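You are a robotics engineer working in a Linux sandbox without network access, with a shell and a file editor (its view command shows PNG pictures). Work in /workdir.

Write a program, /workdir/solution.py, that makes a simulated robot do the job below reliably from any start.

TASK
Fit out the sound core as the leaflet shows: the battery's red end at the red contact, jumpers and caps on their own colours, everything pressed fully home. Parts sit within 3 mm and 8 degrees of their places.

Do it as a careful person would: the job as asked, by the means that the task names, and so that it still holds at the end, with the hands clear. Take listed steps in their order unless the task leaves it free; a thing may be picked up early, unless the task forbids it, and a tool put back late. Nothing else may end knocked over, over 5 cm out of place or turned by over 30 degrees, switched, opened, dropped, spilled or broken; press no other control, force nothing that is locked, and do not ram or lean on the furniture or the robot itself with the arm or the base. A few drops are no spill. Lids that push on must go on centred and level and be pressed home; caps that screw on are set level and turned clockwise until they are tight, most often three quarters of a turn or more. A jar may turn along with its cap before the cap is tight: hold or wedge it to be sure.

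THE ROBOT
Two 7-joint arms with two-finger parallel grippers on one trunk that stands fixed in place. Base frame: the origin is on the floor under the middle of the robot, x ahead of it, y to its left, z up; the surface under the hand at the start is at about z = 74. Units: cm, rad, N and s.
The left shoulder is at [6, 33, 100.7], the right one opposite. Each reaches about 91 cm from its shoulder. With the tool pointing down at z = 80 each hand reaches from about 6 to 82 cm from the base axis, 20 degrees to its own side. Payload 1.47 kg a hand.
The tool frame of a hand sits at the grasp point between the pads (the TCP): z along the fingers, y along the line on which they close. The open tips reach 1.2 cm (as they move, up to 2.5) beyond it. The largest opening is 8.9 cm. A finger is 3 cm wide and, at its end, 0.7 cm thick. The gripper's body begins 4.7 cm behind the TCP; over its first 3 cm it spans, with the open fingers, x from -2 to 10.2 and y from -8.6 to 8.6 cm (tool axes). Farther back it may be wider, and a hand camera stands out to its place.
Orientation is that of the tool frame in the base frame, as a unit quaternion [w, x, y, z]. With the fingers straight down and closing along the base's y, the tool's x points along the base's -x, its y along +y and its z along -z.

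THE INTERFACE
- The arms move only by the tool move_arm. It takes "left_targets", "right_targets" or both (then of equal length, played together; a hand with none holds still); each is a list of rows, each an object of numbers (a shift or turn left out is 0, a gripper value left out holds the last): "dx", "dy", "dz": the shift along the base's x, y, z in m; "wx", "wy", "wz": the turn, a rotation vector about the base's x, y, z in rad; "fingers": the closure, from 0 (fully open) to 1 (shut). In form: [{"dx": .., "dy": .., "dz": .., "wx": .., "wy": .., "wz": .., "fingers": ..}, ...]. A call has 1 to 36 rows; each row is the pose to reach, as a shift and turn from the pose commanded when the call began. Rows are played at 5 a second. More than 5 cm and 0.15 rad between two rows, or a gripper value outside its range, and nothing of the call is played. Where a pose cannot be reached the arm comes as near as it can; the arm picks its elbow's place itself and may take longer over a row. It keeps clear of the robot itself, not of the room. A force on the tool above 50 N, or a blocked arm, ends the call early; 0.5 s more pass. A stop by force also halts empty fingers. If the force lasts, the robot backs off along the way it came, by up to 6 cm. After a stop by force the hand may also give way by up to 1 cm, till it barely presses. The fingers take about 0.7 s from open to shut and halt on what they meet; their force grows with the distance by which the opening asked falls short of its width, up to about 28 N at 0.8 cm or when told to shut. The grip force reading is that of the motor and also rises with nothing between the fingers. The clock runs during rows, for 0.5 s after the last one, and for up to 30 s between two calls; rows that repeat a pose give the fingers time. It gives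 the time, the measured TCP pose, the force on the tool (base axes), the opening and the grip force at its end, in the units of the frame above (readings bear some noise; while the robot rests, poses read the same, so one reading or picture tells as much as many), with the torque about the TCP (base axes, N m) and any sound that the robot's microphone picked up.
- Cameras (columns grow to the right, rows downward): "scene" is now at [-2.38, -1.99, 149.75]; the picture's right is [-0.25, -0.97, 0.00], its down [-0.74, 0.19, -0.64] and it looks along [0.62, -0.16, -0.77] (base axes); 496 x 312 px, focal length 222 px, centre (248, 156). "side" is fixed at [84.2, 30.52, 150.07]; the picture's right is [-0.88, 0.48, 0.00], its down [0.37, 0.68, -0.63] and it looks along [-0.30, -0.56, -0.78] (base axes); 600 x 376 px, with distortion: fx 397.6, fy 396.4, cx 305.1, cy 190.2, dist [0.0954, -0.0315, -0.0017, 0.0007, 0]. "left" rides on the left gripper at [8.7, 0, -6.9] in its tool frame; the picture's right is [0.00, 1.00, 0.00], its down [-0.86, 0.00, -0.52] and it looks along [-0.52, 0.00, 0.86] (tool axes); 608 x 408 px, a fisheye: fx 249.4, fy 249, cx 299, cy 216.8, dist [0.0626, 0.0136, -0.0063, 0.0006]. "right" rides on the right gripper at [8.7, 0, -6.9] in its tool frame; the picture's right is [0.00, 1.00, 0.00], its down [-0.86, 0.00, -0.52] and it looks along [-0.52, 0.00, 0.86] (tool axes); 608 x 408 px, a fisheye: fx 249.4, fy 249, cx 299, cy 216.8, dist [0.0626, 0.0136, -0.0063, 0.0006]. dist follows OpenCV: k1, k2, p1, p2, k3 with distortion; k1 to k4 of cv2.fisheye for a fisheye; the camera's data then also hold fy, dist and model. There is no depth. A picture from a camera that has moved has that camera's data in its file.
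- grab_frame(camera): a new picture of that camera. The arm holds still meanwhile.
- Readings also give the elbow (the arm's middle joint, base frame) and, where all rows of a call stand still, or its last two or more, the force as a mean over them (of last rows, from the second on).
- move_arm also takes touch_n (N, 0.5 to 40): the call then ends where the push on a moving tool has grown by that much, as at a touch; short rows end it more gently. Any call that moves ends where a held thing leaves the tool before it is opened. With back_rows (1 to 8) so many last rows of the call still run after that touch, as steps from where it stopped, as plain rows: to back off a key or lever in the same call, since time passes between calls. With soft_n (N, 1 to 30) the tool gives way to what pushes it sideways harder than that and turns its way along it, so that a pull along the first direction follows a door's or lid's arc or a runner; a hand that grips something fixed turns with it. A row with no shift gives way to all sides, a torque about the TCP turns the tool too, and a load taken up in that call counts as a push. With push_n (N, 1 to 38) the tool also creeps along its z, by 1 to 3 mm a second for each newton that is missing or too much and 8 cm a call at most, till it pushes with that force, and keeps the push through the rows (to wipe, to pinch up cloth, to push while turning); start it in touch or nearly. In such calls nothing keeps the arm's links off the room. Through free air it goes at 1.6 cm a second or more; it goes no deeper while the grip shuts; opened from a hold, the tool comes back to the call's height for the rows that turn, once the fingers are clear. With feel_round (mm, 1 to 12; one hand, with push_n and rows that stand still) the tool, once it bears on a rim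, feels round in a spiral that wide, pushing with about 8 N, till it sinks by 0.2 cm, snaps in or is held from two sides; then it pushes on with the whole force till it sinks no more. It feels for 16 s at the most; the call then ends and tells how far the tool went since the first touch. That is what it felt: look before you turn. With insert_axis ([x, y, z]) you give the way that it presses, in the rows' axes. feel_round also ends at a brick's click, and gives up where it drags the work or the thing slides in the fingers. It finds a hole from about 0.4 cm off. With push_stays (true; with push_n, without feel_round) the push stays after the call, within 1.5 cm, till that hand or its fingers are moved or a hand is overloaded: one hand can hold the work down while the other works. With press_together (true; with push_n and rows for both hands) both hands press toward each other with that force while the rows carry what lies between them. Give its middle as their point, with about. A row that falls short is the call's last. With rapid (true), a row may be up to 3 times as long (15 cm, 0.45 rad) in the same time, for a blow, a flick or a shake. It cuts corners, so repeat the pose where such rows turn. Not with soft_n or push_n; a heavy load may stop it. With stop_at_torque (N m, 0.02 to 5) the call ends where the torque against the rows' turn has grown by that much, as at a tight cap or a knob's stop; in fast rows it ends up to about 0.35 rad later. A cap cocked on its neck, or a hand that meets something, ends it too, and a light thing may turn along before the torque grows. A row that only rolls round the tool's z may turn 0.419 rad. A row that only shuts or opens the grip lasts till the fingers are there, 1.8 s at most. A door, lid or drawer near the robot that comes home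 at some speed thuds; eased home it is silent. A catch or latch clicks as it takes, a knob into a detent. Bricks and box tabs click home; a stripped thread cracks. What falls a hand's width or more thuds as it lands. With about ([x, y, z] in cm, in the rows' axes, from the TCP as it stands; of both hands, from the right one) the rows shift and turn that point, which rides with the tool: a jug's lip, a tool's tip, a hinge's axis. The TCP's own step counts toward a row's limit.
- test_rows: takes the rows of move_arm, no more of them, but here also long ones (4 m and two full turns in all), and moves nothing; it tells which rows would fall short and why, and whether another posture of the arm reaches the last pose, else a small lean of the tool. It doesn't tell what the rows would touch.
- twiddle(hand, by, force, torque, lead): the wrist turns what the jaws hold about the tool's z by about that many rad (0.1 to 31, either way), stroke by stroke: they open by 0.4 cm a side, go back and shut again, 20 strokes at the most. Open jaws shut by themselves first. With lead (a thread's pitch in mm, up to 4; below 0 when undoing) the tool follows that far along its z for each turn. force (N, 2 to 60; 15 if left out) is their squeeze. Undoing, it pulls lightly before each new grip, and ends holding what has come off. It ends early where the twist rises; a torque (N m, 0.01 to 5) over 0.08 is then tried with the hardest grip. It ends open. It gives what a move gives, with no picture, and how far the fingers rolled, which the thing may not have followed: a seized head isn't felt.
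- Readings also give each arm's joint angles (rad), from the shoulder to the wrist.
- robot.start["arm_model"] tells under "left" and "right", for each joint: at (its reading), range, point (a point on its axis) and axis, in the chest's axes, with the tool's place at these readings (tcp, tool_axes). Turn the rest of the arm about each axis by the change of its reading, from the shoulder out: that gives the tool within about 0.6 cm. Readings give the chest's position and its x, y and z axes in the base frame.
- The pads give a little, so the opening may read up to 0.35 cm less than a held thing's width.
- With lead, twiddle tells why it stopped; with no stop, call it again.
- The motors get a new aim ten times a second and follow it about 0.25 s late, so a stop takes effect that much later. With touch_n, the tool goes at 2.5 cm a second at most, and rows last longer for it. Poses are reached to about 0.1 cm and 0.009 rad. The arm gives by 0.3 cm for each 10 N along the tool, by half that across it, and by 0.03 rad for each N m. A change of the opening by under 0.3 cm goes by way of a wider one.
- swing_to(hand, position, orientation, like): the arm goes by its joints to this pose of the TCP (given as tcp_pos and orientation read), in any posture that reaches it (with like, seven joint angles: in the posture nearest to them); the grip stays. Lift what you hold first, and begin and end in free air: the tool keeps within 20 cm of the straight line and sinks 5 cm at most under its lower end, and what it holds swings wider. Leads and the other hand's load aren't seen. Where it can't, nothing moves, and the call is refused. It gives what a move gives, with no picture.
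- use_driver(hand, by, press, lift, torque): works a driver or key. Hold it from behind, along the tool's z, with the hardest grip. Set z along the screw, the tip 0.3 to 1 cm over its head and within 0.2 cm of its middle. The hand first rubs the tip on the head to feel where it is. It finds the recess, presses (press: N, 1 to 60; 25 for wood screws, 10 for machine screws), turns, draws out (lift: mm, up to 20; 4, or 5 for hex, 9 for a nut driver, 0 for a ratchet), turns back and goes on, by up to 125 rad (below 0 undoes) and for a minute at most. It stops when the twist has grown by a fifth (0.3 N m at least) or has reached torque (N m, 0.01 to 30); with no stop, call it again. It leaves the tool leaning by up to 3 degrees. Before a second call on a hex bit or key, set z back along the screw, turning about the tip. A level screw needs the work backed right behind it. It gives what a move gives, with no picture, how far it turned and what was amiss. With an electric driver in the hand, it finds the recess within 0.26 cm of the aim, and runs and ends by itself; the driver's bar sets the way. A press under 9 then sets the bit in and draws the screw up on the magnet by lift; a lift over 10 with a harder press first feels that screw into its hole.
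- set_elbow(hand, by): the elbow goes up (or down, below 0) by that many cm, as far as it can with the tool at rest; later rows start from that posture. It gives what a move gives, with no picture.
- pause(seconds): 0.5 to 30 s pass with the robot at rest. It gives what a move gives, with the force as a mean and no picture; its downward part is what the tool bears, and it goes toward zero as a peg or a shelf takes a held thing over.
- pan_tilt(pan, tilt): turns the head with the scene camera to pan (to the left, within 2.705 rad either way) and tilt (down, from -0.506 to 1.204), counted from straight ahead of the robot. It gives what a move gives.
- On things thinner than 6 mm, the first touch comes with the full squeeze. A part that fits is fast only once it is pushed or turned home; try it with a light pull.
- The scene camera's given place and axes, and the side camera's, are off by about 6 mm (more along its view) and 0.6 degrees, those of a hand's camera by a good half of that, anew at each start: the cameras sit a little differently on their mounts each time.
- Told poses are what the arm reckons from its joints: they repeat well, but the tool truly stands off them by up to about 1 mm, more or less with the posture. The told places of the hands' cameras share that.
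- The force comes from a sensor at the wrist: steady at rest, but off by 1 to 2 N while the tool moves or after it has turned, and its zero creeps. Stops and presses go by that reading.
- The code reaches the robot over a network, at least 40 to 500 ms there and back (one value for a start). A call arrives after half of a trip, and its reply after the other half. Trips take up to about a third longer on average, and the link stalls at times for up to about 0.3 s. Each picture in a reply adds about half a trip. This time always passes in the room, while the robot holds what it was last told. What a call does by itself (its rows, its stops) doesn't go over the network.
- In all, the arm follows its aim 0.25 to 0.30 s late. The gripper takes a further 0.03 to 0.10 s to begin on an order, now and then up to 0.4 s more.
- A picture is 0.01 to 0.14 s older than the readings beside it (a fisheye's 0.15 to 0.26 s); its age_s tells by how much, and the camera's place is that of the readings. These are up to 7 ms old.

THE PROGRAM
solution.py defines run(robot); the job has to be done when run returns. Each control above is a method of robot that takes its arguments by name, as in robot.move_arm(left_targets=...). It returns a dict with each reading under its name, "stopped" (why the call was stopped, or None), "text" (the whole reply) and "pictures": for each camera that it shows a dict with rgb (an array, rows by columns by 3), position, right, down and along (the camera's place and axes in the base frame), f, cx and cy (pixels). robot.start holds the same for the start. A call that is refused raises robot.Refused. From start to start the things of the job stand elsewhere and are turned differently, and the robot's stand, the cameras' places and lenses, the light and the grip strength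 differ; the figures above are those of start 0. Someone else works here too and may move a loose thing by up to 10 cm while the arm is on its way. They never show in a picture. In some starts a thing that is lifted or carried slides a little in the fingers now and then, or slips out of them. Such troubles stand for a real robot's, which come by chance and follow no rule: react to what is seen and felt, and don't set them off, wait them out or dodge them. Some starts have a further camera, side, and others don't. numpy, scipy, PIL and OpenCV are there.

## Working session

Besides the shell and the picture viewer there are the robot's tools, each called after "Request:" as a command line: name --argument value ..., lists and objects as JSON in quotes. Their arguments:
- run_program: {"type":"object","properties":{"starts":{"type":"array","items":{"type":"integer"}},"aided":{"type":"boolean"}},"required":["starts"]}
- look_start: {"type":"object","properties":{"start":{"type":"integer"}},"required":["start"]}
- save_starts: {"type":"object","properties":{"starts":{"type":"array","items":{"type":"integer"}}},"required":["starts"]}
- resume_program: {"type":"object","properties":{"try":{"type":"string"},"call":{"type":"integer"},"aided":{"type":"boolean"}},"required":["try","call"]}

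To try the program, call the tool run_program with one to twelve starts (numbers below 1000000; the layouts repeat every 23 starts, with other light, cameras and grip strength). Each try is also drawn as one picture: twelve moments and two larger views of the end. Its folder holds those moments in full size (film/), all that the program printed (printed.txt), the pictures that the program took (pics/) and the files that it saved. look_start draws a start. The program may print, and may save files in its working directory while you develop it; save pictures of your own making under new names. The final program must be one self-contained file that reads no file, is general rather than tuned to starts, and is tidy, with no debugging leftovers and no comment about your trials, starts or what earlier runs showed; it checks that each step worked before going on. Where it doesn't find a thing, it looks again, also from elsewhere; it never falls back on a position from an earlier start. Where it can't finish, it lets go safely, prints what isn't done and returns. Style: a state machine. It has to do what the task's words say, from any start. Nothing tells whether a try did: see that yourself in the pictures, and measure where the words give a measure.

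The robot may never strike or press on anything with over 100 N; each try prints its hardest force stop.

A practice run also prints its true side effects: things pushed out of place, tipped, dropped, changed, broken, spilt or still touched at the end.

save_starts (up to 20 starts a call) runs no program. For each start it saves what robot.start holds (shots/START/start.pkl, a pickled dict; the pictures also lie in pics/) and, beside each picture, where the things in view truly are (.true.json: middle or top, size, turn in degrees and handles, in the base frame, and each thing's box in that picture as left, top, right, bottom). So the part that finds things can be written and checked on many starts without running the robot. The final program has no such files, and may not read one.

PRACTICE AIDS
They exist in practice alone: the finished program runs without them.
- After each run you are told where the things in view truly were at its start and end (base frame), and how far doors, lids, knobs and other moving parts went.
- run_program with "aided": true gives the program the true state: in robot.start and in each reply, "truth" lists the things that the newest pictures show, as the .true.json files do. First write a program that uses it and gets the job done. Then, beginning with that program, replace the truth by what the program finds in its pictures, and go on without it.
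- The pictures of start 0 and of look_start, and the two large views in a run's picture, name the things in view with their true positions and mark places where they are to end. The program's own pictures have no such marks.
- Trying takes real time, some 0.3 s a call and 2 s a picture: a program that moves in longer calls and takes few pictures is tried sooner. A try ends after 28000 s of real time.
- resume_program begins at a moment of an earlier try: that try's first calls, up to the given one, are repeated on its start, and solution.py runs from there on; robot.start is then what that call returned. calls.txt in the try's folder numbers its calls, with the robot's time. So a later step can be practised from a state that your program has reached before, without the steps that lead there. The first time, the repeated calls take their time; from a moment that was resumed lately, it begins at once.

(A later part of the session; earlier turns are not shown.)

```bash
cd /workdir && cat src/30_view.py src/40_colour.py
```

```text
# ---------------------------------------------------------------- pictures

class View:
    """One picture with its camera."""

    def __init__(self, picture):
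        self.rgb = np.asarray(picture['rgb'], np.float32)
        self.focal = np.array([picture['f'], picture.get('fy', picture['f'])])
        self.centre = np.array([picture['cx'], picture['cy']])
        self.fisheye = picture.get('model') == 'fisheye'
        self.dist = picture.get('dist')
        axes = np.array([picture['right'], picture['down'], picture['along']], float).T
        self.told = pose(Rotation.from_matrix(axes).as_matrix(), picture['position'])
        self.pose, self.eye, self.hiders, self.light = self.told, self.told[:3, 3], [], None

    def project(self, points):
        c = (points - self.eye) @ self.pose[:3, :3]
        if not self.fisheye:
            return self.centre + self.focal * c[..., :2] / np.maximum(c[..., 2:], 1e-3)
        r = np.maximum(np.hypot(c[..., 0], c[..., 1]), 1e-9)
        return self.centre + self.focal * c[..., :2] * (self.bend(np.arctan2(r, c[..., 2])) / r)[..., None]

    def bend(self, angle):
        k, square = self.dist, angle * angle
        return angle * (1 + square * (k[0] + square * (k[1] + square * (k[2] + square * k[3]))))

    def rays(self, pixels):
        """The direction in which each pixel of a fisheye looks."""
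        flat = (pixels - self.centre) / self.focal
        r, angles = np.maximum(np.linalg.norm(flat, axis=-1, keepdims=True), 1e-9), np.linspace(0, 1.5, 200)
        angle = np.interp(r, self.bend(angles), angles)
        return np.concatenate([flat / r * np.sin(angle), np.cos(angle)], -1) @ self.pose[:3, :3].T

    def holds(self, pixels, border=6):
        """Whether pixels lie in the picture, inside the lens circle and off the gripper's housing."""
        u, v = pixels[..., 0], pixels[..., 1]
        height, width = self.rgb.shape[:2]
        inside = (u > border) & (v > border) & (u < width - border) & (v < height - border)
        if self.fisheye:
            inside &= np.hypot(u - self.centre[0], v - self.centre[1]) < 1.12 * self.focal[0] - border
            inside &= v < self.centre[1] + 0.58 * self.focal[1] - border
        return inside

    def sample(self, pixels, image=None):
        flat = pixels.reshape(len(pixels), -1, 2).astype(np.float32)
        image = self.rgb if image is None else image
        found = cv2.remap(image, flat, None, cv2.INTER_CUBIC, borderMode=cv2.BORDER_REPLICATE)
        return found.reshape(pixels.shape[:-1] + image.shape[2:])

    def clear(self, points, hiders=()):
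        """Which points show in the picture, with the fingers and the given shapes in the way."""
        seen = self.holds(self.project(points))
        for shape, T in itertools.chain(self.hiders, hiders):
            back = inv(T)
            seen[seen] = ~shape.hides(apply(back, self.eye), apply(back, points[seen]), 0.06)
        return seen


class Edges:
    """A shape's edges in one picture, each point with the colour steps that were found across it."""

    def __init__(self, view, shape, T, reach, hiders=(), keep=None, own=False):
        index, at, across, rim = shape.outline(apply(inv(T), view.eye))
        at, across, along = apply(T, at), across @ T[:3, :3].T, shape.along[index] @ T[:3, :3].T
        seen = np.ones(len(at), bool) if keep is None else keep(at)
        seen[seen] = view.holds(view.project(at[seen])) if own else view.clear(at[seen], hiders)
        self.view, self.index, self.at, self.rim = view, index[seen], at[seen], rim[seen]
        self.pixels = view.project(self.at)
        normal = (view.project(self.at + 0.01 * across[seen]) - self.pixels) / 0.01
        tangent = (view.project(self.at + 0.01 * along[seen]) - self.pixels) / 0.01
        self.gain = across[seen] * np.linalg.norm(normal, axis=1, keepdims=True)
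        self.weight = np.minimum(1, shape.span[self.index] * np.linalg.norm(tangent, axis=1) / 3)
        self.normal = unit(normal)
        self.steps, self.strength = np.zeros((2, len(self.at), 4))
        if len(self.at):
            self.find_steps(unit(tangent), reach)

    def find_steps(self, tangent, reach):
        offsets = np.arange(-reach - 1, reach + 1.1, 0.5)
        line = self.pixels[:, None] + offsets[:, None] * self.normal[:, None]
        strips = [self.view.sample(line + k * tangent[:, None]) for k in (-1.2, 0, 1.2)]
        colour = sum(strips) / 3

        def contrast(change, level):
            grey = change.mean(-1, keepdims=True)
            return np.linalg.norm(grey + 1.5 * (change - grey), axis=-1) / (level.mean(-1) + 40)

        slope = contrast(colour[:, 2:] - colour[:, :-2], colour[:, 1:-1])
        sideways = contrast(strips[2] - strips[0], colour)[:, 2:-2] / 2.4
        before, here, after = slope[:, :-2], slope[:, 1:-1], slope[:, 2:]
        top = (here > before) & (here >= after)
        place = offsets[2:-2] + 0.25 * (before - after) / np.minimum(before + after - 2 * here, -1e-9) * top
        size = np.maximum(here - 1.5 * sideways, 0) * top
        best = np.argsort(-size, axis=1)[:, :4]
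        size = np.take_along_axis(size, best, 1)
        self.steps = np.take_along_axis(place, best, 1)
        self.strength = size ** 2 / (size ** 2 + 0.035 ** 2) * (0.6 + 0.4 * size / (size[:, :1] + 1e-9))

    def motion(self, about):
        """How far each point moves across its edge, in pixels, with a twist round `about`."""
        return np.hstack([self.gain, np.cross(self.at - about, self.gain)])

    def agreement(self, blur=0.8):
        return (self.strength * np.exp(-0.5 * (self.steps / blur) ** 2)).max(1, initial=0)


def settle(J, edges, stiffness, blurs, pull=None):
    """The change of the unknowns that lays the edges on their colour steps, and what is known of it."""
    steps, strength, weight = (np.concatenate([getattr(e, k) for e in edges]) for k in ('steps', 'strength', 'weight'))
    pull = np.zeros(J.shape[1]) if pull is None else pull
    delta, known = np.zeros(J.shape[1]), stiffness
    for blur in blurs:
        for _ in range(3):
            odds = strength * np.exp(-0.5 * ((steps - (J @ delta)[:, None]) / blur) ** 2)
            odds *= (weight / (odds.sum(1) + 0.15) / max(blur, 1) ** 2)[:, None]
            known = (J.T * odds.sum(1)) @ J + stiffness
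            delta = np.linalg.solve(known, J.T @ (odds * steps).sum(1) + stiffness @ pull)
    return delta, known


def spread(shifts, degrees):
    """The stiffness of a pose that is known to within those shifts and turns."""
    return np.diag(1 / np.r_[np.broadcast_to(shifts, 3), np.radians(np.broadcast_to(degrees, 3))] ** 2)


def fit(views, shape, T, stiffness, hiders=(), reaches=(5, 3, 2), keep=None):
    """Refines a pose on the edges in the pictures; gives it with the share of its edges that were found."""
    first = T
    for reach in reaches:
        about = apply(T, shape.middle)
        edges = [Edges(view, shape, T, reach, hiders, keep) for view in views]
        J = np.vstack([e.motion(about) for e in edges])
        delta, _ = settle(J, edges, stiffness, (reach / 2.5, reach / 3.5), untwist(first @ inv(T), about))
        T = twist(delta, about) @ T
    edges = [Edges(view, shape, T, 2, hiders, keep) for view in views]
    weight = np.concatenate([e.weight * np.where(e.rim, 1, 0.5) for e in edges])
    return T, weight @ np.concatenate([e.agreement() for e in edges]) / max(weight.sum(), 5)



# ---------------------------------------------------------------- colours

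# Each paint's brightness, redness and blueness (logarithms, against the table's grey), and the Cholesky factor of their scatter.
PAINTS = {
    'table': (0.00, 0.00, 0.00, 0.00, 0.104, 0.000, 0.019, 0.000, 0.000, 0.019),
    'tan': (-0.06, 0.12, -0.24, 0.00, 0.105, 0.000, 0.019, 0.001, 0.000, 0.020),
    'black': (-0.68, 0.02, -0.06, 0.50, 0.334, 0.005, 0.072, 0.009, -0.047, 0.091),
    'slate': (-0.40, 0.01, 0.02, 0.44, 0.211, 0.010, 0.144, 0.003, -0.157, 0.073),
    'cone': (-0.15, 0.01, -0.03, 0.68, 0.187, -0.010, 0.050, 0.022, -0.072, 0.051),
    'bronze': (-0.02, 0.05, -0.08, 0.46, 0.139, -0.001, 0.053, 0.008, -0.081, 0.049),
    'green': (-0.62, -0.42, -0.42, 0.32, 0.259, 0.035, 0.245, 0.033, 0.097, 0.111),
    'red': (-0.53, 0.87, -0.11, 0.51, 0.245, -0.113, 0.231, 0.018, 0.039, 0.090),
    'yellow': (-0.01, 0.16, -0.86, 0.68, 0.207, -0.013, 0.036, 0.084, -0.117, 0.209),
    'white': (0.37, 0.02, -0.02, 0.62, 0.201, 0.002, 0.039, 0.011, -0.020, 0.040),
    'orange': (-0.26, 0.55, -0.62, 0.66, 0.197, -0.033, 0.084, 0.076, -0.157, 0.108),
    'blue': (-0.45, -0.33, 0.48, 0.51, 0.195, 0.050, 0.132, -0.037, -0.099, 0.058),
    'steel': (-0.06, 0.05, -0.08, 0.36, 0.228, 0.015, 0.065, 0.003, -0.081, 0.066),
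    'purple': (-0.34, 0.36, 0.60, 0.41, 0.209, -0.022, 0.093, -0.005, 0.178, 0.122),
    'copper': (-0.58, 0.60, -0.54, 0.43, 0.328, -0.105, 0.128, 0.106, -0.125, 0.124),
    'lamp': (0.13, 0.19, -0.69, 0.67, 0.208, -0.042, 0.077, 0.055, 0.006, 0.107),
    'teal': (-0.27, -0.45, -0.01, 0.30, 0.277, 0.124, 0.246, -0.007, -0.055, 0.053),
    'glass': (0.37, -0.16, -0.07, 0.69, 0.210, -0.009, 0.058, 0.023, -0.054, 0.044),
    'brass': (-0.50, 0.22, -0.57, 0.29, 0.286, -0.020, 0.064, 0.065, -0.120, 0.102),
    'grey': (0.08, 0.02, -0.02, 0.44, 0.221, 0.003, 0.026, 0.006, -0.010, 0.029),
    'wood': (0.07, 0.20, -0.29, 0.62, 0.155, -0.001, 0.024, 0.005, -0.011, 0.031),
}
TONES = np.array([[1, 1, 1], [3, -3, 0], [0, -3, 3]], np.float32).T / 3


def likelihoods(tones):
    """How well each paint suits each tone, as logarithms: by paint, then for side faces and for top faces."""
    flat = np.ascontiguousarray(tones.reshape(-1, 3).T)
    for *mean, lit, a, b, c, d, e, f in PAINTS.values():
        sharpen = np.linalg.inv(np.float32([[a, 0, 0], [b, c, 0], [d, e, f]]))
        off = sharpen @ (flat - np.float32(mean)[:, None])
        distances = [((off - sharpen[:, :1] * np.float32(change)) ** 2).sum(0) for change in (-lit, 0)]
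        yield (-np.float32(np.log(a * c * f)) - 4 * np.log1p(np.array(distances) / 5)).reshape(2, *tones.shape[:2])


def beyond_board(board, points):
    """How far points lie outside the board's outline; below zero over the board."""
    return (np.abs(apply(inv(board), points)[..., :2]) - BOARD[:2]).max(-1)


def backdrop(view, board, pixels):
    """What the pixels show where no part is in the way: board, table or other things; and the hand's own fingers."""
    rays = view.rays(pixels)
    top, foot = (view.eye + rays * ((board[2, 3] - depth - view.eye[2]) / np.minimum(rays[..., 2:], -0.05))
                 for depth in (0, BOARD[2]))
    beyond = np.minimum(beyond_board(board, top), beyond_board(board, foot))
    rim = (beyond < 0.25) & (beyond_board(board, top) > -0.25)
    shown, origin, stride = view.holds(pixels, 2), pixels[0, 0], pixels[0, 1, 0] - pixels[0, 0, 0]
    for shape, T in view.hiders:
        hull = cv2.convexHull(((view.project(apply(T, shape.edge)) - origin) / stride).astype(np.int32))
        shown &= cv2.dilate(cv2.fillConvexPoly(np.zeros(shown.shape, np.uint8), hull, 1), np.ones((3, 3))) == 0
    eye, way = apply(inv(board), view.eye), rays @ board[:3, :3]
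    facing = Y - LEAN * Z
    sheet = eye + way * ((LEAFLET[1] - 0.3 + LEAN * BOARD[2] - eye @ facing) / np.maximum(way @ facing, 1e-3))[..., None]
    leaflet = (np.abs(sheet[..., 0]) < LEAFLET[0] + 0.3) & (sheet[..., 2] > -BOARD[2])
    return beyond, rim, leaflet | ~in_work_area(board, foot, 0), shown


def in_work_area(board, points, margin):
    x, y = np.moveaxis(apply(inv(board), points), -1, 0)[:2]
    return (np.abs(x) < WALLS[0] - margin) & (y > margin - FRONT) & (y < WALLS[1] - margin) & (
        (y < LEAFLET[1] - 0.3 - margin) | (np.abs(x) > LEAFLET[0] + 0.3 + margin))


def lighting(view, board):
    """How exposure, shade and colour cast shift the tones over a picture, by the look of the table and the board."""
    if view.light is None:
        height, width = view.rgb.shape[:2]
        pixels = np.stack(np.meshgrid(np.arange(2, width, 4), np.arange(2, height, 4)), -1)
        beyond, rim, other, shown = backdrop(view, board, pixels)
        off = np.log(cv2.resize(view.rgb, None, fx=0.25, fy=0.25, interpolation=cv2.INTER_AREA) + 8) @ TONES
        off -= (beyond < 0)[..., None] * np.float32(PAINTS['tan'][:3])
        usable = shown & ~rim & ~other & (beyond > 4.5 - BOARD[1])
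        light = np.median(off[usable], axis=0) if usable.any() else np.zeros(3)
        for tolerance, blur in ((0.6, 14), (0.3, 9), (0.15, 6)):
            weight = usable * np.exp(-(((off - light) / [tolerance, 0.07, 0.09]) ** 2).sum(-1))
            light = (cv2.GaussianBlur(off * weight[..., None], (0, 0), blur) + 0.03 * light) / (
                cv2.GaussianBlur(weight, (0, 0), blur)[..., None] + 0.03)
        view.light = np.float32(light)
    return cv2.resize(view.light, None, fx=4, fy=4)


class Patch:
    """A piece of a picture as maps: where each paint shows other than expected, and where edges run in each direction."""

    def __init__(self, view, board, known, points=None):
        height, width = view.rgb.shape[:2]
        corners = np.array([[0, 0], [width, height]]) if points is None else view.project(points)
        self.low = np.clip(corners.min(0) - 6, 0, [width - 8, height - 8]).astype(int)
        high = np.clip(corners.max(0) + 6, self.low + 8, [width, height]).astype(int)
        self.view, self.size = view, high - self.low
        piece = np.s_[self.low[1]:high[1], self.low[0]:high[0]]
        tones = np.log(view.rgb[piece] + 8) @ TONES - lighting(view, board)[piece]
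        beyond, rim, other, self.shown = backdrop(view, board, np.stack(np.meshgrid(*map(np.arange, self.low, high)), -1))
        expected = {'tan': (beyond < 0.15), 'table': beyond > -0.15, 'white': other, 'black': other}
        self.busy, self.open = rim | other, self.shown & ~other
        for shape, T in known:
            for paint in shape.paint_names:
                mask = self.cover(apply(T, shape.skin[shape.skin_paint == paint]), 0.3)
                expected[paint], self.busy = expected.get(paint, False) | mask, self.busy | mask
        self.suits = dict(zip(PAINTS, likelihoods(tones)))
        usual = np.max([np.where(mask, self.suits[paint].max(0), -99) for paint, mask in expected.items()], 0)
        self.rival = np.maximum(usual, np.max([suit.max(0) for suit in self.suits.values()], 0) - 2.5)
        smooth = cv2.GaussianBlur(tones * np.float32([1, 0.8, 0.8]), (0, 0), 1.)
        dx, dy = (cv2.Sobel(smooth, cv2.CV_32F, *order, ksize=1, scale=0.5) for order in ((1, 0), (0, 1)))
        xx, xy, yy = ((a * b) @ np.ones(3, np.float32) for a, b in ((dx, dx), (dx, dy), (dy, dy)))
        angles = np.arange(8, dtype=np.float32)[:, None, None] * np.float32(np.pi / 8)
        slopes = np.sqrt(np.abs(np.cos(angles) ** 2 * xx + np.sin(2 * angles) * xy + np.sin(angles) ** 2 * yy))
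        slopes = np.maximum(slopes - np.roll(slopes, 4, 0), 0) ** 2
        self.edges = self.shown * (slopes / (slopes + 0.02 ** 2) - np.where(self.busy, 0.5, 0.25).astype(np.float32))

    def colour(self, paint):
        """From -1 to 1, how much each pixel speaks for a side face and for a top face of that paint."""
        least = {'steel': [-0.15, -0.15], 'white': [-0.15, -1]}.get(paint, [-1, -1])
        return self.shown * np.clip((self.suits[paint] - self.rival) / 2.5, np.float32(least)[:, None, None], 1)

    def cover(self, points, radius):
        """The pixels within that many cm of the points."""
        mask = np.zeros(self.size[::-1], np.uint8)
        at = (self.view.project(points) - self.low).round().astype(int)
        inside = ((at >= -5) & (at < self.size + 5)).all(1)
        if inside.any():
            mask[tuple(np.clip(at[inside], 0, self.size - 1).T[::-1])] = 1
            reach = int(radius * self.view.focal[0] / np.linalg.norm(points[inside] - self.view.eye, axis=1).min())
            mask = cv2.dilate(mask, cv2.getStructuringElement(cv2.MORPH_ELLIPSE, (2 * reach + 1,) * 2))
        return mask > 0

    def scores(self, kind, poses, shifts, hiders=()):
        """How well the part suits the picture in each pose at each shift, and the most that it could."""
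        view, shape = self.view, kind.shape
        middle = apply(poses, shape.middle).mean(0)
        moves = (view.project(middle + shifts) - view.project(middle)).round().astype(int)
        pad = np.abs(moves).max() + 1
        maps = np.pad(np.concatenate([self.edges, *map(self.colour, shape.paint_names)]), [(0, 0), (pad, pad), (pad, pad)])
        strides = np.array([1, maps.shape[2]])
        layer_of = 8 + 2 * np.searchsorted(shape.paint_names, shape.skin_paint)
        found, most = np.zeros((len(poses), len(shifts))), np.zeros(len(poses))
        for k, T in enumerate(poses):
            eye = apply(inv(T), view.eye)
            facing = np.einsum('ni,ni->n', shape.skin_normal, unit(eye - shape.skin))
            skin = np.flatnonzero(facing > 0.15)[::2]
            skin = skin[~shape.hides(eye, shape.skin[skin])]
            index, at, across, rim = shape.outline(eye)
            points = apply(T, np.r_[shape.skin[skin], at])
            pixels = view.project(points)
            normal = view.project(apply(T, at + 0.01 * across)) - pixels[len(skin):]
            layers = np.r_[layer_of[skin] + (shape.skin_normal[skin] @ T[2, :3] > 0.6), np.round(np.arctan2(normal[:, 1], normal[:, 0]) * 8 / np.pi).astype(int) % 8]
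            length = shape.span[index] * np.linalg.norm(np.cross(shape.along[index], unit(eye - at)), axis=1)
            weights = np.r_[2 * shape.skin_area * facing[skin], length * np.where(rim, 0.4, 0.2)].astype(np.float32)
            weights *= view.clear(points, hiders) if hiders else 1
            pixels = np.clip((pixels - self.low).round().astype(int), -1, self.size)
            places = layers * maps[0].size + (pixels + pad) @ strides
            found[k] = weights @ maps.take(places[:, None] + moves @ strides, mode='clip')
            most[k] = weights @ np.pad(self.shown, 1)[pixels[:, 1] + 1, pixels[:, 0] + 1]
        return found, most
```

```bash
cd /workdir && cat src/42_board.py src/44_search.py src/50_arm.py
```

```text
def find_board(views, table):
    """The tan board's rough pose, its y pointing away from the robot, and how much of it showed."""
    cell = 0.5
    grid = np.stack(np.broadcast_arrays(np.arange(15, 105, cell)[:, None], np.arange(-80, 80, cell), table + BOARD[2]), -1)
    votes = []
    for view in views:
        pixels = view.project(grid)
        seen = view.holds(pixels)
        colour = np.log(np.maximum(view.sample(pixels), 0) + 8)
        colour -= np.median(colour[seen], axis=0)
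        red, green, blue = np.moveaxis(colour, -1, 0)
        tan = (green - blue > 0.13) & (red - green < green - blue) & (red > green)
        plain = np.abs(colour - colour.mean(-1, keepdims=True)).max(-1) < 0.08
        votes.append(seen * (tan - 0.5 * (plain & (green > -0.5))))
    votes = np.clip(np.sum(votes, 0), -1, 1).astype(np.float32)
    around = np.stack(np.meshgrid(*[np.arange(-42, 42.1, cell)] * 2, 0, indexing='ij'), -1)[:, :, 0]
    found = []
    for yaw in range(-170, -9, 2):
        beyond = (np.abs(around @ turn(Z, yaw)[:3, :3])[..., :2] - BOARD[:2]).max(-1)
        kernel = np.where(beyond < 0, 1., -1. * (beyond < 4)) / (beyond < 0).sum()
        score = cv2.filter2D(votes, -1, kernel, borderType=cv2.BORDER_CONSTANT)
        best = np.unravel_index(score.argmax(), score.shape)
        found.append((score[best], shift(*grid[best]) @ turn(Z, yaw)))
    score, T = max(found, key=lambda item: item[0])
    return T, score


def calibrate(views, arms, board):
    """Finds the pose of the board and its bare spine, together with how far each hand camera truly sits off its told place."""
    first = board
    stiffness = block_diag(spread((2, 2, 0.05), (0.05, 0.05, 5)), *[spread((0.3, 0.3, 0.6), 0.4)] * 2,
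                           *[spread(0.02, 0.05)] * len(views))
    for reach in (24, 14, 8, 5, 3, 3, 2, 2):
        edges, rows = [], []
        for (k, view), shape in itertools.product(enumerate(views), [PLATE] + [SPINE] * (reach < 5)):
            view.place()
            found = Edges(view, shape, board, reach, keep=lambda at: np.linalg.norm(at - view.eye, axis=1) < 30)
            J = np.zeros((len(found.at), len(views) + 3, 6))
            J[:, 0], J[:, 3 + k] = found.motion(board[:3, 3]), found.motion(view.eye)
            J[:, 1 + arms.index(view.arm)] = -J[:, 3 + k] @ np.kron(np.eye(2), view.pose[:3, :3])
            edges.append(found)
            rows.append(J.reshape(len(J), len(stiffness)))
        pull = np.r_[untwist(first @ inv(board), board[:3, 3]), np.ravel([-untwist(arm.mount) for arm in arms]),
                     np.zeros(6 * len(views))]
        delta = settle(np.vstack(rows), edges, 4 * stiffness, (reach / 2.5, reach / 3.5), pull)[0].reshape(-1, 6)
        board = twist(delta[0], board[:3, 3]) @ board
        for arm, change in zip(arms, delta[1:]):
            arm.mount, arm.camera = arm.mount @ twist(change), arm.camera @ twist(change)
    for arm in arms:
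        find_fingers([view for view in views if view.arm is arm], arm)
    return board, np.concatenate([found.agreement() for found in edges]).mean()


def find_fingers(views, arm):
    """Sets the camera's place on the hand so that the fingers' outlines lie where the pictures show them."""
    for reach in (6, 4, 2, 2):
        edges = []
        for view in views:
            view.place()
            edges += [Edges(view, shape, T, reach, keep=lambda at: apply(inv(T), at)[:, 2] > -2.6, own=True)
                      for shape, T in view.hiders if shape in FINGERS]
        for found in edges:
            found.weight *= found.rim
        J = np.vstack([found.gain @ found.view.tool[:3, :3] for found in edges])
        arm.camera = shift(*-settle(J, edges, 400 * np.eye(3), (reach / 2.5, reach / 3.5))[0]) @ arm.camera
    for view in views:
        view.place()


# ---------------------------------------------------------------- finding parts

def lattice(x, y, z, step):
    """Shifts in even steps, up to that far either way along each axis."""
    return np.array(list(itertools.product(*[np.arange(-round(r / step), round(r / step) + 1) * step for r in (x, y, z)])))


def ground_height(board, points):
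    return board[2, 3] - BOARD[2] * (beyond_board(board, points) > 0)


def hints(views, board, known, kinds):
    """For each kind, the places in the work area where its paints and unexplained edges gather; the likeliest first."""
    cell = 0.4
    local = np.stack(np.meshgrid(np.arange(-54, 54, cell), np.arange(-30, 26, cell), 0), -1)[:, :, 0]
    grid = apply(board, local)
    grid[..., 2] = ground_height(board, grid) + 0.9
    free = in_work_area(board, grid, 0.5)
    votes, count = {kind: 0 for kind in kinds}, 0
    for view in views:
        patch, pixels = Patch(view, board, known), view.project(grid)
        weight = free * (view.sample(pixels, np.float32(patch.open)) > 0.9) * view.holds(pixels)
        weight = weight * np.minimum(1, 22 / np.linalg.norm(grid - view.eye, axis=-1)) ** 4
        edges = np.maximum(patch.edges.max(0), 0) * ~patch.busy
        for kind in kinds:
            colour = np.max([patch.colour(paint) for paint in kind.tells], (0, 1)).clip(0)
            votes[kind] += weight * view.sample(pixels, np.float32(colour + edges * kind.faint))
        count += weight
    found = {}
    for kind in kinds:
        vote = cv2.GaussianBlur(votes[kind] / (count + 0.3), (0, 0), 0.4 * kind.shape.radius / cell)
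        peaks = (vote == cv2.dilate(vote, np.ones((7, 7)))) & (vote > 0.08)
        found[kind] = grid[peaks][np.argsort(-vote[peaks])][:6]
    return found


def views_of(views, at, count):
    """The nearest pictures that show a place whole."""
    around = at + lattice(1.2, 1.2, 0, 1.2)
    seen = [view for view in views if np.linalg.norm(view.eye - at) < 42 and view.clear(around).mean() > 0.7]
    return sorted(seen, key=lambda view: np.linalg.norm(view.eye - at))[:count]


class Search:
    """Matches one kind of part against what some pictures show round a place."""

    def __init__(self, kind, at, reach, views, board, known):
        self.kind, self.at, self.reach, self.views, self.board = kind, at, reach, views, board
        self.near = [(shape, T) for shape, T in known if np.linalg.norm(apply(T, shape.middle) - at) < shape.radius + 9]
        size = reach + kind.shape.radius
        self.patches = [Patch(view, board, self.near, at + lattice(size, size, size, size) * [1, 1, 0.7]) for view in views]

    def best(self, poses, shifts, count):
        """The best few of the poses, each at its best shift."""
        scores = sum(patch.scores(self.kind, poses, shifts)[0] for patch in self.patches[:3])
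        kept = []
        for k in np.argsort(-scores.max(1)):
            T = shift(*shifts[scores[k].argmax()]) @ poses[k]
            if all(angle_between(other, T @ self.kind.looks).min() > 25 or abs(other[2, 3] - T[2, 3]) > 0.9 for other in kept):
                kept.append(T)
                if len(kept) == count:
                    break
        return kept

    def refine(self, T, stiffness):
        """Fits a pose on the edges; gives its score, its quality from 0 to 1 and the pose."""
        T, agreement = fit(self.views, self.kind.shape, T, stiffness, self.near, (4, 2, 2))
        score, most = np.sum([[value.item() for value in patch.scores(self.kind, T[None], np.zeros((1, 3)), self.near)]
                              for patch in self.patches], 0)
        return score + agreement * most, (score / max(most, 1) + agreement) / 2, T

    def tumbled(self, T):
        """Like refine, after trying the part at tilts and heights round that pose."""
        for degrees, reach in ((16, 0.6), (9, 0.3)):
            turns = twist(np.c_[np.zeros((27, 3)), np.radians(lattice(degrees, degrees, degrees, degrees))],
                          apply(T, self.kind.shape.middle))
            T = self.best(turns @ T, lattice(reach, reach, reach, 0.15), 1)[0]
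        score, quality, T = self.refine(T, spread(0.3, 10))
        return score - 0.06 * abs(score), quality, T

    def lying(self):
        """The quality and the pose of the likeliest way in which the part lies there, flat or leaning on something."""
        kind, size = self.kind, self.kind.shape.radius + self.reach
        around = lattice(size, size, 0, size / 2)
        heights = ground_height(self.board, self.at + around)
        levels, shifts = np.unique(heights), lattice(self.reach, self.reach, 0, 0.15)
        starts = self.best(np.concatenate([kind.laid(kind.rests, self.at, level) for level in levels]), shifts, 3)
        found = [self.refine(T, spread((0.3, 0.3, 0.03), (0.3, 0.3, 10))) for T in starts]
        quality = max(found, key=lambda item: item[0])[1]
        if len(levels) > 1 and quality > 0.1:
            tilt = turn(unit(np.cross((heights - heights.mean()) @ around, Z)), 25)
            starts = starts[:2] + self.best(kind.laid(tilt @ kind.rests, self.at, levels[0]), shifts, 2)
        if len(starts) > 3 or 0.1 < quality < 0.45:
            found += [self.tumbled(T) for T in starts]
        return max(found, key=lambda item: item[0])[1:]


# ---------------------------------------------------------------- arms

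DOWN = pose(np.diag([1., -1., -1.]))
WIDEST = 8.88


def tip_height(opening):
    """How far the finger tips reach beyond the TCP at that opening."""
    return np.sqrt(5.5 ** 2 - (opening / 2 - 0.89) ** 2) - 3.0


class HandView(View):
    """A hand camera's picture, with the tool's pose and the fingers that stand in it."""

    def __init__(self, picture, arm, opening):
        super().__init__(picture)
        self.arm, self.opening = arm, opening
        self.place()

    def place(self):
        self.pose = self.told @ self.arm.mount
        self.eye, self.tool = self.pose[:3, 3], self.pose @ inv(self.arm.camera)
        self.hiders = [(shape, self.tool @ turn(Z, side) @ shift(0, self.opening / 2, tip_height(self.opening)))
                       for finger, side in zip(FINGERS, (0, 180)) for shape in (finger, KNUCKLE)]


class Arm:
    """One arm: its readings, its kinematics and its plain moves."""

    def __init__(self, robot, hand):
        self.robot, self.hand = robot, hand
        model = robot.start['arm_model'][hand]
        chest = pose(np.array(robot.start['chest axes']).T, robot.start['chest position'])
        self.at, (self.low, self.high) = np.array(model['at']), np.array(model['range']).T
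        self.points, self.axes = apply(chest, model['point']), unit(np.array(model['axis']) @ chest[:3, :3].T)
        self.tool = chest @ pose(Rotation.from_matrix(np.array(model['tool_axes']).T).as_matrix(), model['tcp'])
        self.offset = np.eye(4)  # from the tool's told pose to the pose that goes with the last picture
        self.sounds = []
        self.read(robot.start)
        self.camera, self.mount = inv(self.pose) @ View(robot.start['pictures'][hand]).told, np.eye(4)

    def read(self, reply):
        self.reply = reply
        self.sounds += re.findall(r'snap|pop', ''.join(re.findall(r'heard:.*', reply['text'])))
        quaternion, at, self.joints, self.force, self.opening = (
            np.array(reply[f'{self.hand}_{name}'], float)
            for name in ('orientation', 'tcp_pos', 'joint angles', 'contact_force', 'opening'))
        self.told = pose(Rotation.from_quat(np.roll(quaternion, -1)).as_matrix(), at)
        self.pose = self.told @ self.offset
        return reply

    def forward(self, q):
        """Tool poses for many postures, with a point and the direction of each joint's axis."""
        T, points, axes = np.tile(np.eye(4), (len(q), 1, 1)), [], []
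        for point, axis, angle in zip(self.points, self.axes, (q - self.at).T):
            points.append(apply(T, point))
            axes.append(T[:, :3, :3] @ axis)
            T = T @ twist(np.c_[np.zeros((len(q), 3)), angle[:, None] * axis], point)
        return T @ self.tool, np.stack(points, 1), np.stack(axes, 1)

    def lack(self, q, goals):
        T, points, axes = self.forward(q)
        turns = Rotation.from_matrix(goals[:, :3, :3] @ T[:, :3, :3].transpose(0, 2, 1)).as_rotvec()
        J = np.concatenate([np.cross(axes, T[:, None, :3, 3] - points) / 30, axes], 2).transpose(0, 2, 1)
        return np.c_[(goals - T)[:, :3, 3] / 30, turns], J

    def inverse(self, goals):
        """Elbow-up joint angles for many tool poses, and whether each is reached clear of the joints' ends."""
        wrist = apply(goals, -24 * Z) - self.points[0]
        q = np.tile([0, 0.3, 0, 1.5, 0, 1.3, 0.], (len(goals), 1))
        q[:, 0] = np.arctan2(wrist[:, 1], wrist[:, 0]) * self.axes[0, 2]
        error, J = self.lack(q, goals)
        q[:, 6] = np.einsum('ni,ni->n', error[:, 3:], J[:, 3:, 6])
        for _ in range(20):
            error, J = self.lack(q, goals)
            J[:, :, 2] = 0
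            step = (J.transpose(0, 2, 1) @ np.linalg.solve(J @ J.transpose(0, 2, 1) + 1e-3 * np.eye(6), error[..., None]))[..., 0]
            q += step / np.maximum(1, np.abs(step).max(1, keepdims=True) / 0.4)
            q[:, :6] = np.clip(q[:, :6], self.low[:6] + 0.15, self.high[:6] - 0.15)
            q[:, 3] = np.maximum(q[:, 3], 0.55)
        q[:, 6] = (q[:, 6] + np.pi) % (2 * np.pi) - np.pi
        wrist += self.points[0]
        off_trunk = (wrist[:, 0] > 20) & (np.linalg.norm(wrist[:, :2], axis=1) > 29)
        return q, (np.abs(self.lack(q, goals)[0]).max(1) < 0.004) & (np.abs(q[:, 6]) < self.high[6] - 0.35) & off_trunk

    def effort(self, goals):
        """A cost for each tool pose: it grows near the end of the arm's reach or of a joint's, and is endless beyond."""
        q, reached = self.inverse(goals)
        slack = np.minimum(q - self.low, self.high - q).min(1)
        return np.where(reached, 3 * np.maximum(1 - q[:, 3], 0) + 2 * np.maximum(0.6 - slack, 0) + 0.05 * np.abs(q[:, 6]), np.inf)

    def is_at(self, T):
        return np.linalg.norm((T - self.pose)[:3, 3]) < 0.6 and angle_between(T, self.pose) < 3

    def play(self, poses, opening=None, **options):
        """Plays one row for each pose; tells whether the call ran to its end."""
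        rows = []
        for T in poses:
            change = untwist(T @ inv(self.pose), self.told[:3, 3]) / [100, 100, 100, 1, 1, 1]
            rows.append(dict(zip(('dx', 'dy', 'dz', 'wx', 'wy', 'wz'), change.tolist())))
            if opening is not None:
                rows[-1]['fingers'] = float(np.clip(1 - opening / WIDEST, 0, 1))
        return not self.read(self.robot.move_arm(**{self.hand + '_targets': rows}, **options))['stopped']

    def follow(self, corners, step=4.8, opening=None, rest=3, **options):
        """Goes through the poses in straight lines, by at most `step` cm a row, and rests at the last for some rows."""
        corners = [self.pose, *corners]
        changes = [untwist(B @ inv(A), A[:3, 3]) for A, B in zip(corners, corners[1:])]
        ends = np.cumsum([0] + [max(np.linalg.norm(c[:3]) / step, np.linalg.norm(c[3:]) / 0.14, 1e-6) for c in changes])
        places = np.interp(np.linspace(0, ends[-1], int(np.ceil(ends[-1])) + 1)[1:], ends, np.arange(len(ends)))
        legs = np.minimum(places.astype(int), len(changes) - 1)
        poses = [twist(changes[k] * (t - k), corners[k][:3, 3]) @ corners[k] for k, t in zip(legs, places)]
        poses += poses[-1:] * rest
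        while poses:
            count = min(36, np.argmax(np.r_[angle_between(np.array(poses), self.pose) > 115, True]))
            if not self.play(poses[:count], opening, **options):
                return False
            poses = poses[count:]
        return True

    def swing(self, T):
        """Goes to a pose by the joints, into the elbow-up posture; tells whether it did."""
        quaternion = np.roll(Rotation.from_matrix(T[:3, :3]).as_quat(), 1)
        try:
            reply = self.robot.swing_to(hand=self.hand, position=T[:3, 3].tolist(), orientation=quaternion.tolist(),
                                        like=self.inverse(T[None])[0][0].tolist())
        except self.robot.Refused:
            return False
        return not self.read(reply)['stopped']

    def raise_elbow(self):
        with contextlib.suppress(self.robot.Refused):
            self.read(self.robot.set_elbow(hand=self.hand, by=25))

    def push(self, force, **options):
        """Presses straight down with that force and gives way to the sides."""
        return self.play([self.pose] * 6, push_n=force, insert_axis=[0, 0, -1], **(options or {'soft_n': 2}))

    def grip(self, opening):
        return self.play([self.pose] * 2, opening)

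    def picture(self):
        view = HandView(self.robot.grab_frame(camera=self.hand)['pictures'][self.hand], self, self.opening)
        self.offset, self.pose = inv(self.told) @ view.tool, view.tool
        return view
```

```bash
cd /workdir && cat src/60_plan.py src/65_steps.py src/70_bench.py
```

```text
# ---------------------------------------------------------------- room for the hand

PLAY = 0.6  # how much wider than a part the fingers open


def skin_of(step, x, y, z):
    """Points over the surface of a box, given by its range along each axis."""
    ticks = [np.linspace(low, high, int(np.ceil((high - low) / step)) + 1) for low, high in (x, y, z)]
    points = np.array(list(itertools.product(*ticks)))
    return points[((points == points.min(0)) | (points == points.max(0))).any(1)]


@functools.lru_cache
def hand_points(width):
    """Points close together over the fingers, as they close on that width, and far apart over the rest of the hand."""
    inner, outer, tip = width / 2, (width + PLAY) / 2, tip_height(width)
    finger = np.r_[skin_of(0.3, (-1.5, 1.5), (inner, outer + 0.8), (tip - 3.8, tip)),
                   skin_of(0.3, (-0.8, 0.8), (outer + 1.35, outer + 1.35), (tip - 3.8, tip - 1))]
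    finger = finger[(finger[:, 1] > outer + 0.7) | (np.abs(finger[:, 0]) > 1.4) | (finger[:, 2] > tip - 0.1)]
    elbows = 6.3 + 0.3 * width
    boxes = (((-1.2, 1.2), (-outer - 3.5, outer + 3.5), (-4, -2)), ((-1.2, 1.2), (-elbows, elbows), (-8, -4)),
             ((-3.8, 3.8), (-5.4, 5.4), (-17, -4.5)), ((4, 11.2), (-1.8, 1.8), (-10, -5.9)), ((-6, -4), (-4, 4), (-12, -7.6)),
             ((-6.5, 6.5), (-6.5, 6.5), (-30, -17)))
    return np.r_[finger, finger * [1, -1, 1]], np.concatenate([skin_of(1.8, *sides) for sides in boxes])


class Relief:
    """The height of everything on and round the table, with each thing widened a little, more and much."""
    CELL, LOW = 0.1, np.array([-66, -40])

    def __init__(self, board, things):
        self.board = board
        x, y = np.meshgrid(np.arange(self.LOW[0], 66, self.CELL), np.arange(self.LOW[1], 46, self.CELL), indexing='ij', sparse=True)
        heights = np.where((np.abs(x) < BOARD[0]) & (np.abs(y) < BOARD[1]), 0, -BOARD[2]).astype(np.float32)
        heights += (np.abs(x) < LEAFLET[0] + 1) * np.clip((y - LEAFLET[1] + 0.3) / LEAN, 0, 29)
        heights[(np.abs(x) > WALLS[0]) | (y > WALLS[1])] = 60
        for shape, T in things:
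            points = apply(inv(board) @ T, shape.cloud)
            np.maximum.at(heights.ravel(), self.cells(points, heights), points[:, 2])
        self.maps = [cv2.dilate(heights, cv2.getStructuringElement(cv2.MORPH_ELLIPSE, (size, size))) for size in (3, 7)]
        self.maps.append(cv2.dilate(heights, np.ones((23, 23))))

    def cells(self, points, heights):
        i, j = (np.clip((points[..., k] - self.LOW[k]) / self.CELL, 0, heights.shape[k] - 1).astype(np.int32) for k in (0, 1))
        return i * heights.shape[1] + j

    def clearance(self, tools, points, widened):
        """For each tool pose, how far the least clear of the points stays above what lies under it."""
        points = apply((inv(self.board) @ tools).astype(np.float32), points.astype(np.float32))
        return (points[..., 2] - self.maps[widened].take(self.cells(points, self.maps[0]))).min(-1, initial=np.inf)

    def crowding(self, tools, width):
        """A cost for tool poses that differ only in place: it grows as the hand nears things, and is endless at a touch."""
        fingers, body = hand_points(width)
        first = apply(inv(self.board) @ tools[0], body)
        body = body[first[:, 2] < self.maps[2].take(self.cells(first, self.maps[0])) + 9]
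        fingers = fingers[apply(tools[0], fingers)[:, 2] + (tools[:, 2, 3].min() - tools[0, 2, 3]) < self.board[2, 3] + 4.8]
        tight, roomy, wide = (self.clearance(tools, *case) for case in ((fingers, 0), (fingers, 1), (body, 2)))
        cost = 4 * np.maximum(0.35 - tight, 0) + 1.2 * (roomy < 0.1) + np.maximum(1.2 - wide, 0)
        return np.where((tight > 0.08) & (wide > 0.4), cost, np.inf)

    def free_spot(self, near):
        """A level place as near as can be to that point, well away from everything else."""
        coarse = self.maps[2][::5, ::5]
        uneven = cv2.morphologyEx(coarse, cv2.MORPH_GRADIENT, np.ones((3, 3))) + np.maximum(coarse, 0) > 0.01
        room = cv2.distanceTransform(np.uint8(~uneven), cv2.DIST_L2, 3) * 5 * self.CELL
        spots = apply(self.board, np.dstack([np.moveaxis(np.indices(coarse.shape), 0, -1) * 5 * self.CELL + self.LOW, coarse]))
        cost = np.linalg.norm(spots[..., :2] - near, axis=-1) + 5 * np.maximum(4 - room, 0) + 99 * ~in_work_area(self.board, spots, 6)
        return spots[np.unravel_index(cost.argmin(), cost.shape)]


# ---------------------------------------------------------------- grips

class Grips:
    """The ways to hold one kind of part: tool poses in the part's frame, by direction and by offset, with their costs."""

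    def __init__(self, kind):
        shape, poses, costs, self.widths = kind.shape, [], [], []
        points = np.r_[shape.edge, shape.skin]
        offsets = np.array(list(itertools.product(np.arange(-1.6, 1.7, 0.2), [0], np.arange(-1.4, 2, 0.15))))
        for closer in [Y] if kind.axis is Z and len(kind.turns) > 4 else [Y, X]:
            width = round(np.ptp(shape.corners @ closer), 2)
            face = points[points @ closer > width / 2 - 0.03]
            face = face - np.outer(face @ closer, closer)
            sides = [1] if len(kind.turns) > 1 and kind.name != 'battery' else [1, -1]
            for side, angle in itertools.product(sides, range(0, 360, 360 if kind.round and closer is kind.axis else 15)):
                z = turn(closer, angle)[:3, :3] @ -Z
                R = np.array([np.cross(side * closer, z), side * closer, z]).T
                centre = (face.min(0) + face.max(0)) / 2
                local = (face - centre) @ R - offsets[:, None]
                inside = np.minimum(1.42 - np.abs(local[..., 0]), -local[..., 2] - 0.05)
                bite, share = inside.max(1), (inside > 0.1) / np.maximum((inside > 0.1).sum(1, keepdims=True), 1)
                held = share @ face
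                breadth = np.sqrt(np.maximum(share @ (face ** 2).sum(1) - (held ** 2).sum(1), 0))
                cost = 0.8 / np.clip(bite, 0.1, 1.2) + 0.4 / (breadth + 0.1) + 0.6 * np.linalg.norm(held[:, :2], axis=1)
                costs.append(np.where(bite > 0.26, cost + 0.1 * np.abs(offsets[:, 0]), np.inf))
                poses.append(pose(R, centre + (offsets - tip_height(width) * Z) @ R.T))
                self.widths.append(width)
        self.kind, self.poses, self.costs = kind, np.array(poses), np.array(costs)

    def options(self, T, relief, arms, strictness):
        """For a part at that pose: the cost of each grip for each arm, and the tool pose that goes with it."""
        parts = self.kind.rolled_level(T) @ self.kind.turns
        costs = np.full((len(arms),) + self.costs.shape, np.inf)
        turns = np.zeros(costs.shape, int)
        middles = parts[:, None] @ self.poses[np.arange(len(self.poses)), self.costs.argmin(1)]
        upright = (middles[..., 2, 2] < -0.38) & (np.abs(middles[..., 2, 1]) < (0.1 if self.kind.round else 0.7))
        index = np.argwhere(upright & (middles[..., 2, 0] > -0.7))
        if len(index):
            middles = middles[tuple(index.T)]
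            effort = np.array([arm.effort(middles) for arm in arms])
            effort += strictness * ((np.arccos(-middles[:, 2, 2].clip(-1, 1)) / 0.52) ** 2 + np.maximum(-middles[:, 2, 0], 0))
            for (j, a), extra in zip(index, effort.T):
                usable = np.flatnonzero(np.isfinite(self.costs[a]))
                if np.isfinite(extra).any():
                    cost = extra[:, None] + relief.crowding(parts[j] @ self.poses[a, usable], self.widths[a])
                    turns[:, a, usable] = np.where(cost < costs[:, a, usable], j, turns[:, a, usable])
                    costs[:, a, usable] = np.minimum(cost, costs[:, a, usable])
        return costs, lambda arm, a, b: parts[turns[arm, a, b]] @ self.poses[a, b]


grips_of = functools.lru_cache(Grips)
Move = collections.namedtuple('Move', 'arm width take put seats')
REGRIP = 5.  # the cost of setting a part down and taking it anew


def plan_move(kind, T, seat, relief, arms, spots):
    """The next move on the cheapest way from that pose to the seat, or with no seat to one of the spots; None if there is none."""
    grips = grips_of(kind)
    take, taken = grips.options(T, relief, arms, 0.5)
    take = take + grips.costs
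    if not np.isfinite(take).any():
        return None
    ends = [grips.options(seat, relief, arms, 3.)] if seat is not None else []
    onward = [0.] * len(ends)
    if not ends or (take + ends[0][0]).min() > take.min() + 2 * REGRIP:
        rests = kind.distinct(kind.rests[np.isfinite([kind.unsteadiness(rest) for rest in kind.rests])], 25, kind.turns)
        stages = np.concatenate([kind.laid(rests, spot, spot[2]) for spot in spots])
        between = [grips.options(stage, relief, arms, 0.5) for stage in stages]
        wobble = np.array([REGRIP + kind.unsteadiness(stage) for stage in stages])
        values = wobble if seat is None else np.full(len(stages), np.inf)
        for _ in range(3 * len(ends)):
            ahead = functools.reduce(np.minimum, (costs + value for (costs, _), value in zip(between, values)), ends[0][0])
            values = wobble + [(costs + grips.costs + ahead).min() for costs, _ in between]
        ends, onward = ends + between, onward + list(values)
    totals = [(take + costs).min() + value for (costs, _), value in zip(ends, onward)]
    best = int(np.argmin(totals))
    if np.isfinite(totals[best]):
        choice = np.unravel_index((take + ends[best][0]).argmin(), take.shape)
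        return Move(arms[choice[0]], grips.widths[choice[1]], taken(*choice), ends[best][1](*choice), seat is not None and best == 0)


# ---------------------------------------------------------------- the job

# The leaflet's steps: the part, its place along the spine, its height over the spine's floor, and how deep it goes in.
STEPS = (('speaker', -13.77, 0, 0.9), ('battery', -9.18, 0, 1.7), ('clip', -11.08, 0, 1.4), ('clip', -7.28, 0, 1.4),
         ('sound card', -2.59, 0, 0.5), ('switch block', 4.6, 0, 0.6), ('red jumper', -3.99, 1.25, 0.6),
         ('white jumper', -1.19, 1.25, 0.6), ('cutoff pin', 1.21, 0.27, 0.9), ('orange cap', 3.5, 1.55, 0.77),
         ('blue cap', 5.7, 1.55, 0.77), ('crystal', 8.6, 0, 0.7), ('light module', 11.9, 0, 0.9), ('lens', 14.14, 0, 0.9),
         ('cage', 8.6, 0, 0.7))
# The order in which parts are looked for: those that are easy to tell first, so that they are not taken for the others.
SEARCHES = (('battery', 'sound card', 'switch block', 'light module', 'cage', 'lens', 'crystal', 'clip'),
            ('speaker', 'red jumper', 'orange cap', 'blue cap'), ('white jumper', 'cutoff pin'))
TABLE = 74.
CRUISE = 5.3  # nothing stands higher than this over the board
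PARKED = {'left': shift(30, 40, 102) @ DOWN, 'right': shift(30, -36, 102) @ DOWN}
FOUND, SURE = 0.3, 0.47


class Mishap(Exception):
    """A step did not go as it should."""


class Part:
    """One part: its seat on the spine, and where it is now if that is known."""

    def __init__(self, name, x, height, depth):
        self.kind, self.seat, self.depth = KINDS[name], shift(x, 0, FLOOR + height), depth
        self.pose, self.quality, self.last_seen, self.fitted, self.picks = None, 0, None, False, 0

    @property
    def middle(self):
        return apply(self.pose, self.kind.shape.middle)

    def lose(self):
        if self.pose is not None:
            self.last_seen, self.pose = self.middle, None


class Bench:
    """What is known of the things on the table, and the ways to move over them and to look at them."""

    def __init__(self, robot):
        self.arms, self.parts = [Arm(robot, hand) for hand in HANDS], [Part(*step) for step in STEPS]
        self.arm, self.board, self.spine, self.assembly, self.room = None, None, None, SPINE, None
        self.views, self.load = [], np.empty((0, 3))

    def loose(self, but=None):
        return [part for part in self.parts if part.pose is not None and not part.fitted and part is not but]

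    def things(self, but=None):
        return [(self.assembly, self.spine), (FITTINGS, self.board)] + [(part.kind.shape, part.pose) for part in self.loose(but)]

    def mark_fitted(self, part, fitted):
        part.fitted = fitted
        solids = [solid.moved(other.seat) for other in self.parts if other.fitted for solid in other.kind.shape.solids]
        self.assembly = Shape(SPINE.solids + solids, 0.15, 0.25)

    def raised(self, tools, openings):
        """The tool poses, lifted till the hand and its load are above all parts and clear of the leaflet."""
        hands = [hand_points(round(2 * float(opening)) / 2) for opening in openings]
        points = np.concatenate([self.load] + [np.r_[fingers[::7], body] for fingers, body in hands])
        lift = np.maximum(self.board[2, 3] + CRUISE - apply(tools, points)[..., 2].min(-1), 1 - self.room.clearance(tools, points, 2))
        return pose(at=lift.clip(0, 20)[..., None] * Z) @ tools

    def travel(self, arm, goal, opening=None):
        """Takes a hand up, across and to the goal or as near above it as is safe; the other hand gets out of the way."""
        if self.arm not in (None, arm):
            self.park()
        self.arm, openings = arm, [arm.opening, opening or arm.opening]
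        start, goal = self.raised(np.array([arm.pose, goal]), openings)
        (q,), _ = arm.inverse(goal[None])
        share = np.linspace(0, 1, 12)[1:-1, None]
        way = arm.forward(arm.joints + share * (q - arm.joints))[0]
        way[:, :3, 3] = start[:3, 3] + share * (goal - start)[:3, 3]
        rise = [start] * bool(start[2, 3] > arm.pose[2, 3] + 0.3)
        went = not rise or arm.follow(rise, 1.5, rest=0)
        went = went and arm.follow([*self.raised(way, openings), goal], opening=opening)
        if went and (not arm.is_at(goal) or abs(arm.joints[2]) > 0.9):
            arm.raise_elbow()
            went = arm.follow([goal])
        if went and not arm.is_at(goal):
            went = arm.follow([shift(z=8) @ arm.pose]) and arm.swing(shift(z=8) @ goal) and arm.follow([goal])
        if not (went and arm.is_at(goal)):
            raise Mishap(f'the {arm.hand} hand did not get to its goal')

    def park(self):
        if self.arm:
            self.travel(self.arm, PARKED[self.arm.hand], WIDEST)
            self.arm = None

    def aim(self, arm, eye, target, yaws):
        """The cost and the tool pose of the best way to have an arm's camera at or over `eye`, looking at the target."""
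        turns = np.array([turn(Z, yaw) @ turn(Y, -tilt) @ DOWN for yaw in yaws for tilt in (40, 25, 10, 0, -10)])
        tools = self.raised(pose(turns[:, :3, :3], eye - turns[:, :3, :3] @ arm.camera[:3, 3]), [WIDEST])
        eyes = apply(tools, arm.camera[:3, 3])
        aside = np.arccos(np.einsum('ni,ni->n', tools[:, :3, :3] @ unit(Z - 0.3 * X), unit(target - eyes)).clip(-1, 1))
        costs = arm.effort(tools) + (aside / 0.4) ** 2 + 0.4 * (eyes - eye)[:, 2] + angle_between(tools, arm.pose) / 150
        return costs.min() + 0.7 * (arm is not self.arm), tools[costs.argmin()]

    def look(self, eye, target, arms=None, yaws=range(-120, 121, 30)):
        """Takes a picture of the target from about that place, if an arm gets there."""
        cost, tool, arm = min(((*self.aim(arm, eye, target, yaws), arm) for arm in arms or self.arms), key=lambda way: way[0])
        if np.isfinite(cost):
            self.travel(arm, tool, WIDEST)
            self.views.append(arm.picture())

    def look_round(self, at, height, angles):
        """New pictures of a place from several sides."""
        count = len(self.views)
        for angle in angles:
            self.look(np.r_[at[:2], self.board[2, 3] + height] + turn(Z, angle)[:3, 0] * height / 2, at)
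        return self.views[count:]

    def tour(self):
        """New pictures of the whole work area."""
        self.views = []
        for arm, side in zip(self.arms, (-1, 1)):
            for x, y in ((7, -14), (21, -14), (34, -13), (34, 6), (21, 7), (7, 7)):
                self.look(*apply(self.board, [(side * x, y, 21), (side * x, 0.8 * y - 1, 0)]), [arm], range(-90, 91, 30))
        return self.views[:]

    def locate(self, views, close=(), ruled_out=()):
        """Looks in the pictures for each part whose place is not known."""
        for names in SEARCHES:
            parts = [part for name in names for part in self.parts if part.kind.name == name and part.pose is None]
            places = hints(views, self.board, self.things(), {part.kind for part in parts}) if parts and views else {}
            for part in parts:
                taken = [other.middle for other in self.loose()] + [at for kind, at in ruled_out if kind is part.kind]
                part.quality = FOUND
                for at in places.get(part.kind, ()):
                    chosen = views_of([*views, *close], at, 4)
                    if chosen and part.quality < SURE and all(np.linalg.norm((at - other)[:2]) > 1.2 for other in taken):
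                        reach = 0.7 + 0.25 * part.kind.shape.radius
                        quality, T = Search(part.kind, at, reach, chosen, self.board, self.things(part)).lying()
                        if quality > part.quality:
                            part.quality, part.pose = quality, T

    def see_spine(self, view, near, hiders):
        """Finds in a picture where the spine lies now, for it has some play between its stops."""
        found = [fit([view], self.assembly, T, spread((0.2, 0.2, 0.05), (0.1, 0.1, 0.5)), hiders,
                     keep=lambda points: np.linalg.norm(points - near, axis=1) < 9)
                 for T in self.board @ turn(Z, [-0.7, 0, 0.7])]
        self.spine, agreement = max(found, key=lambda item: item[1])
        return agreement
```

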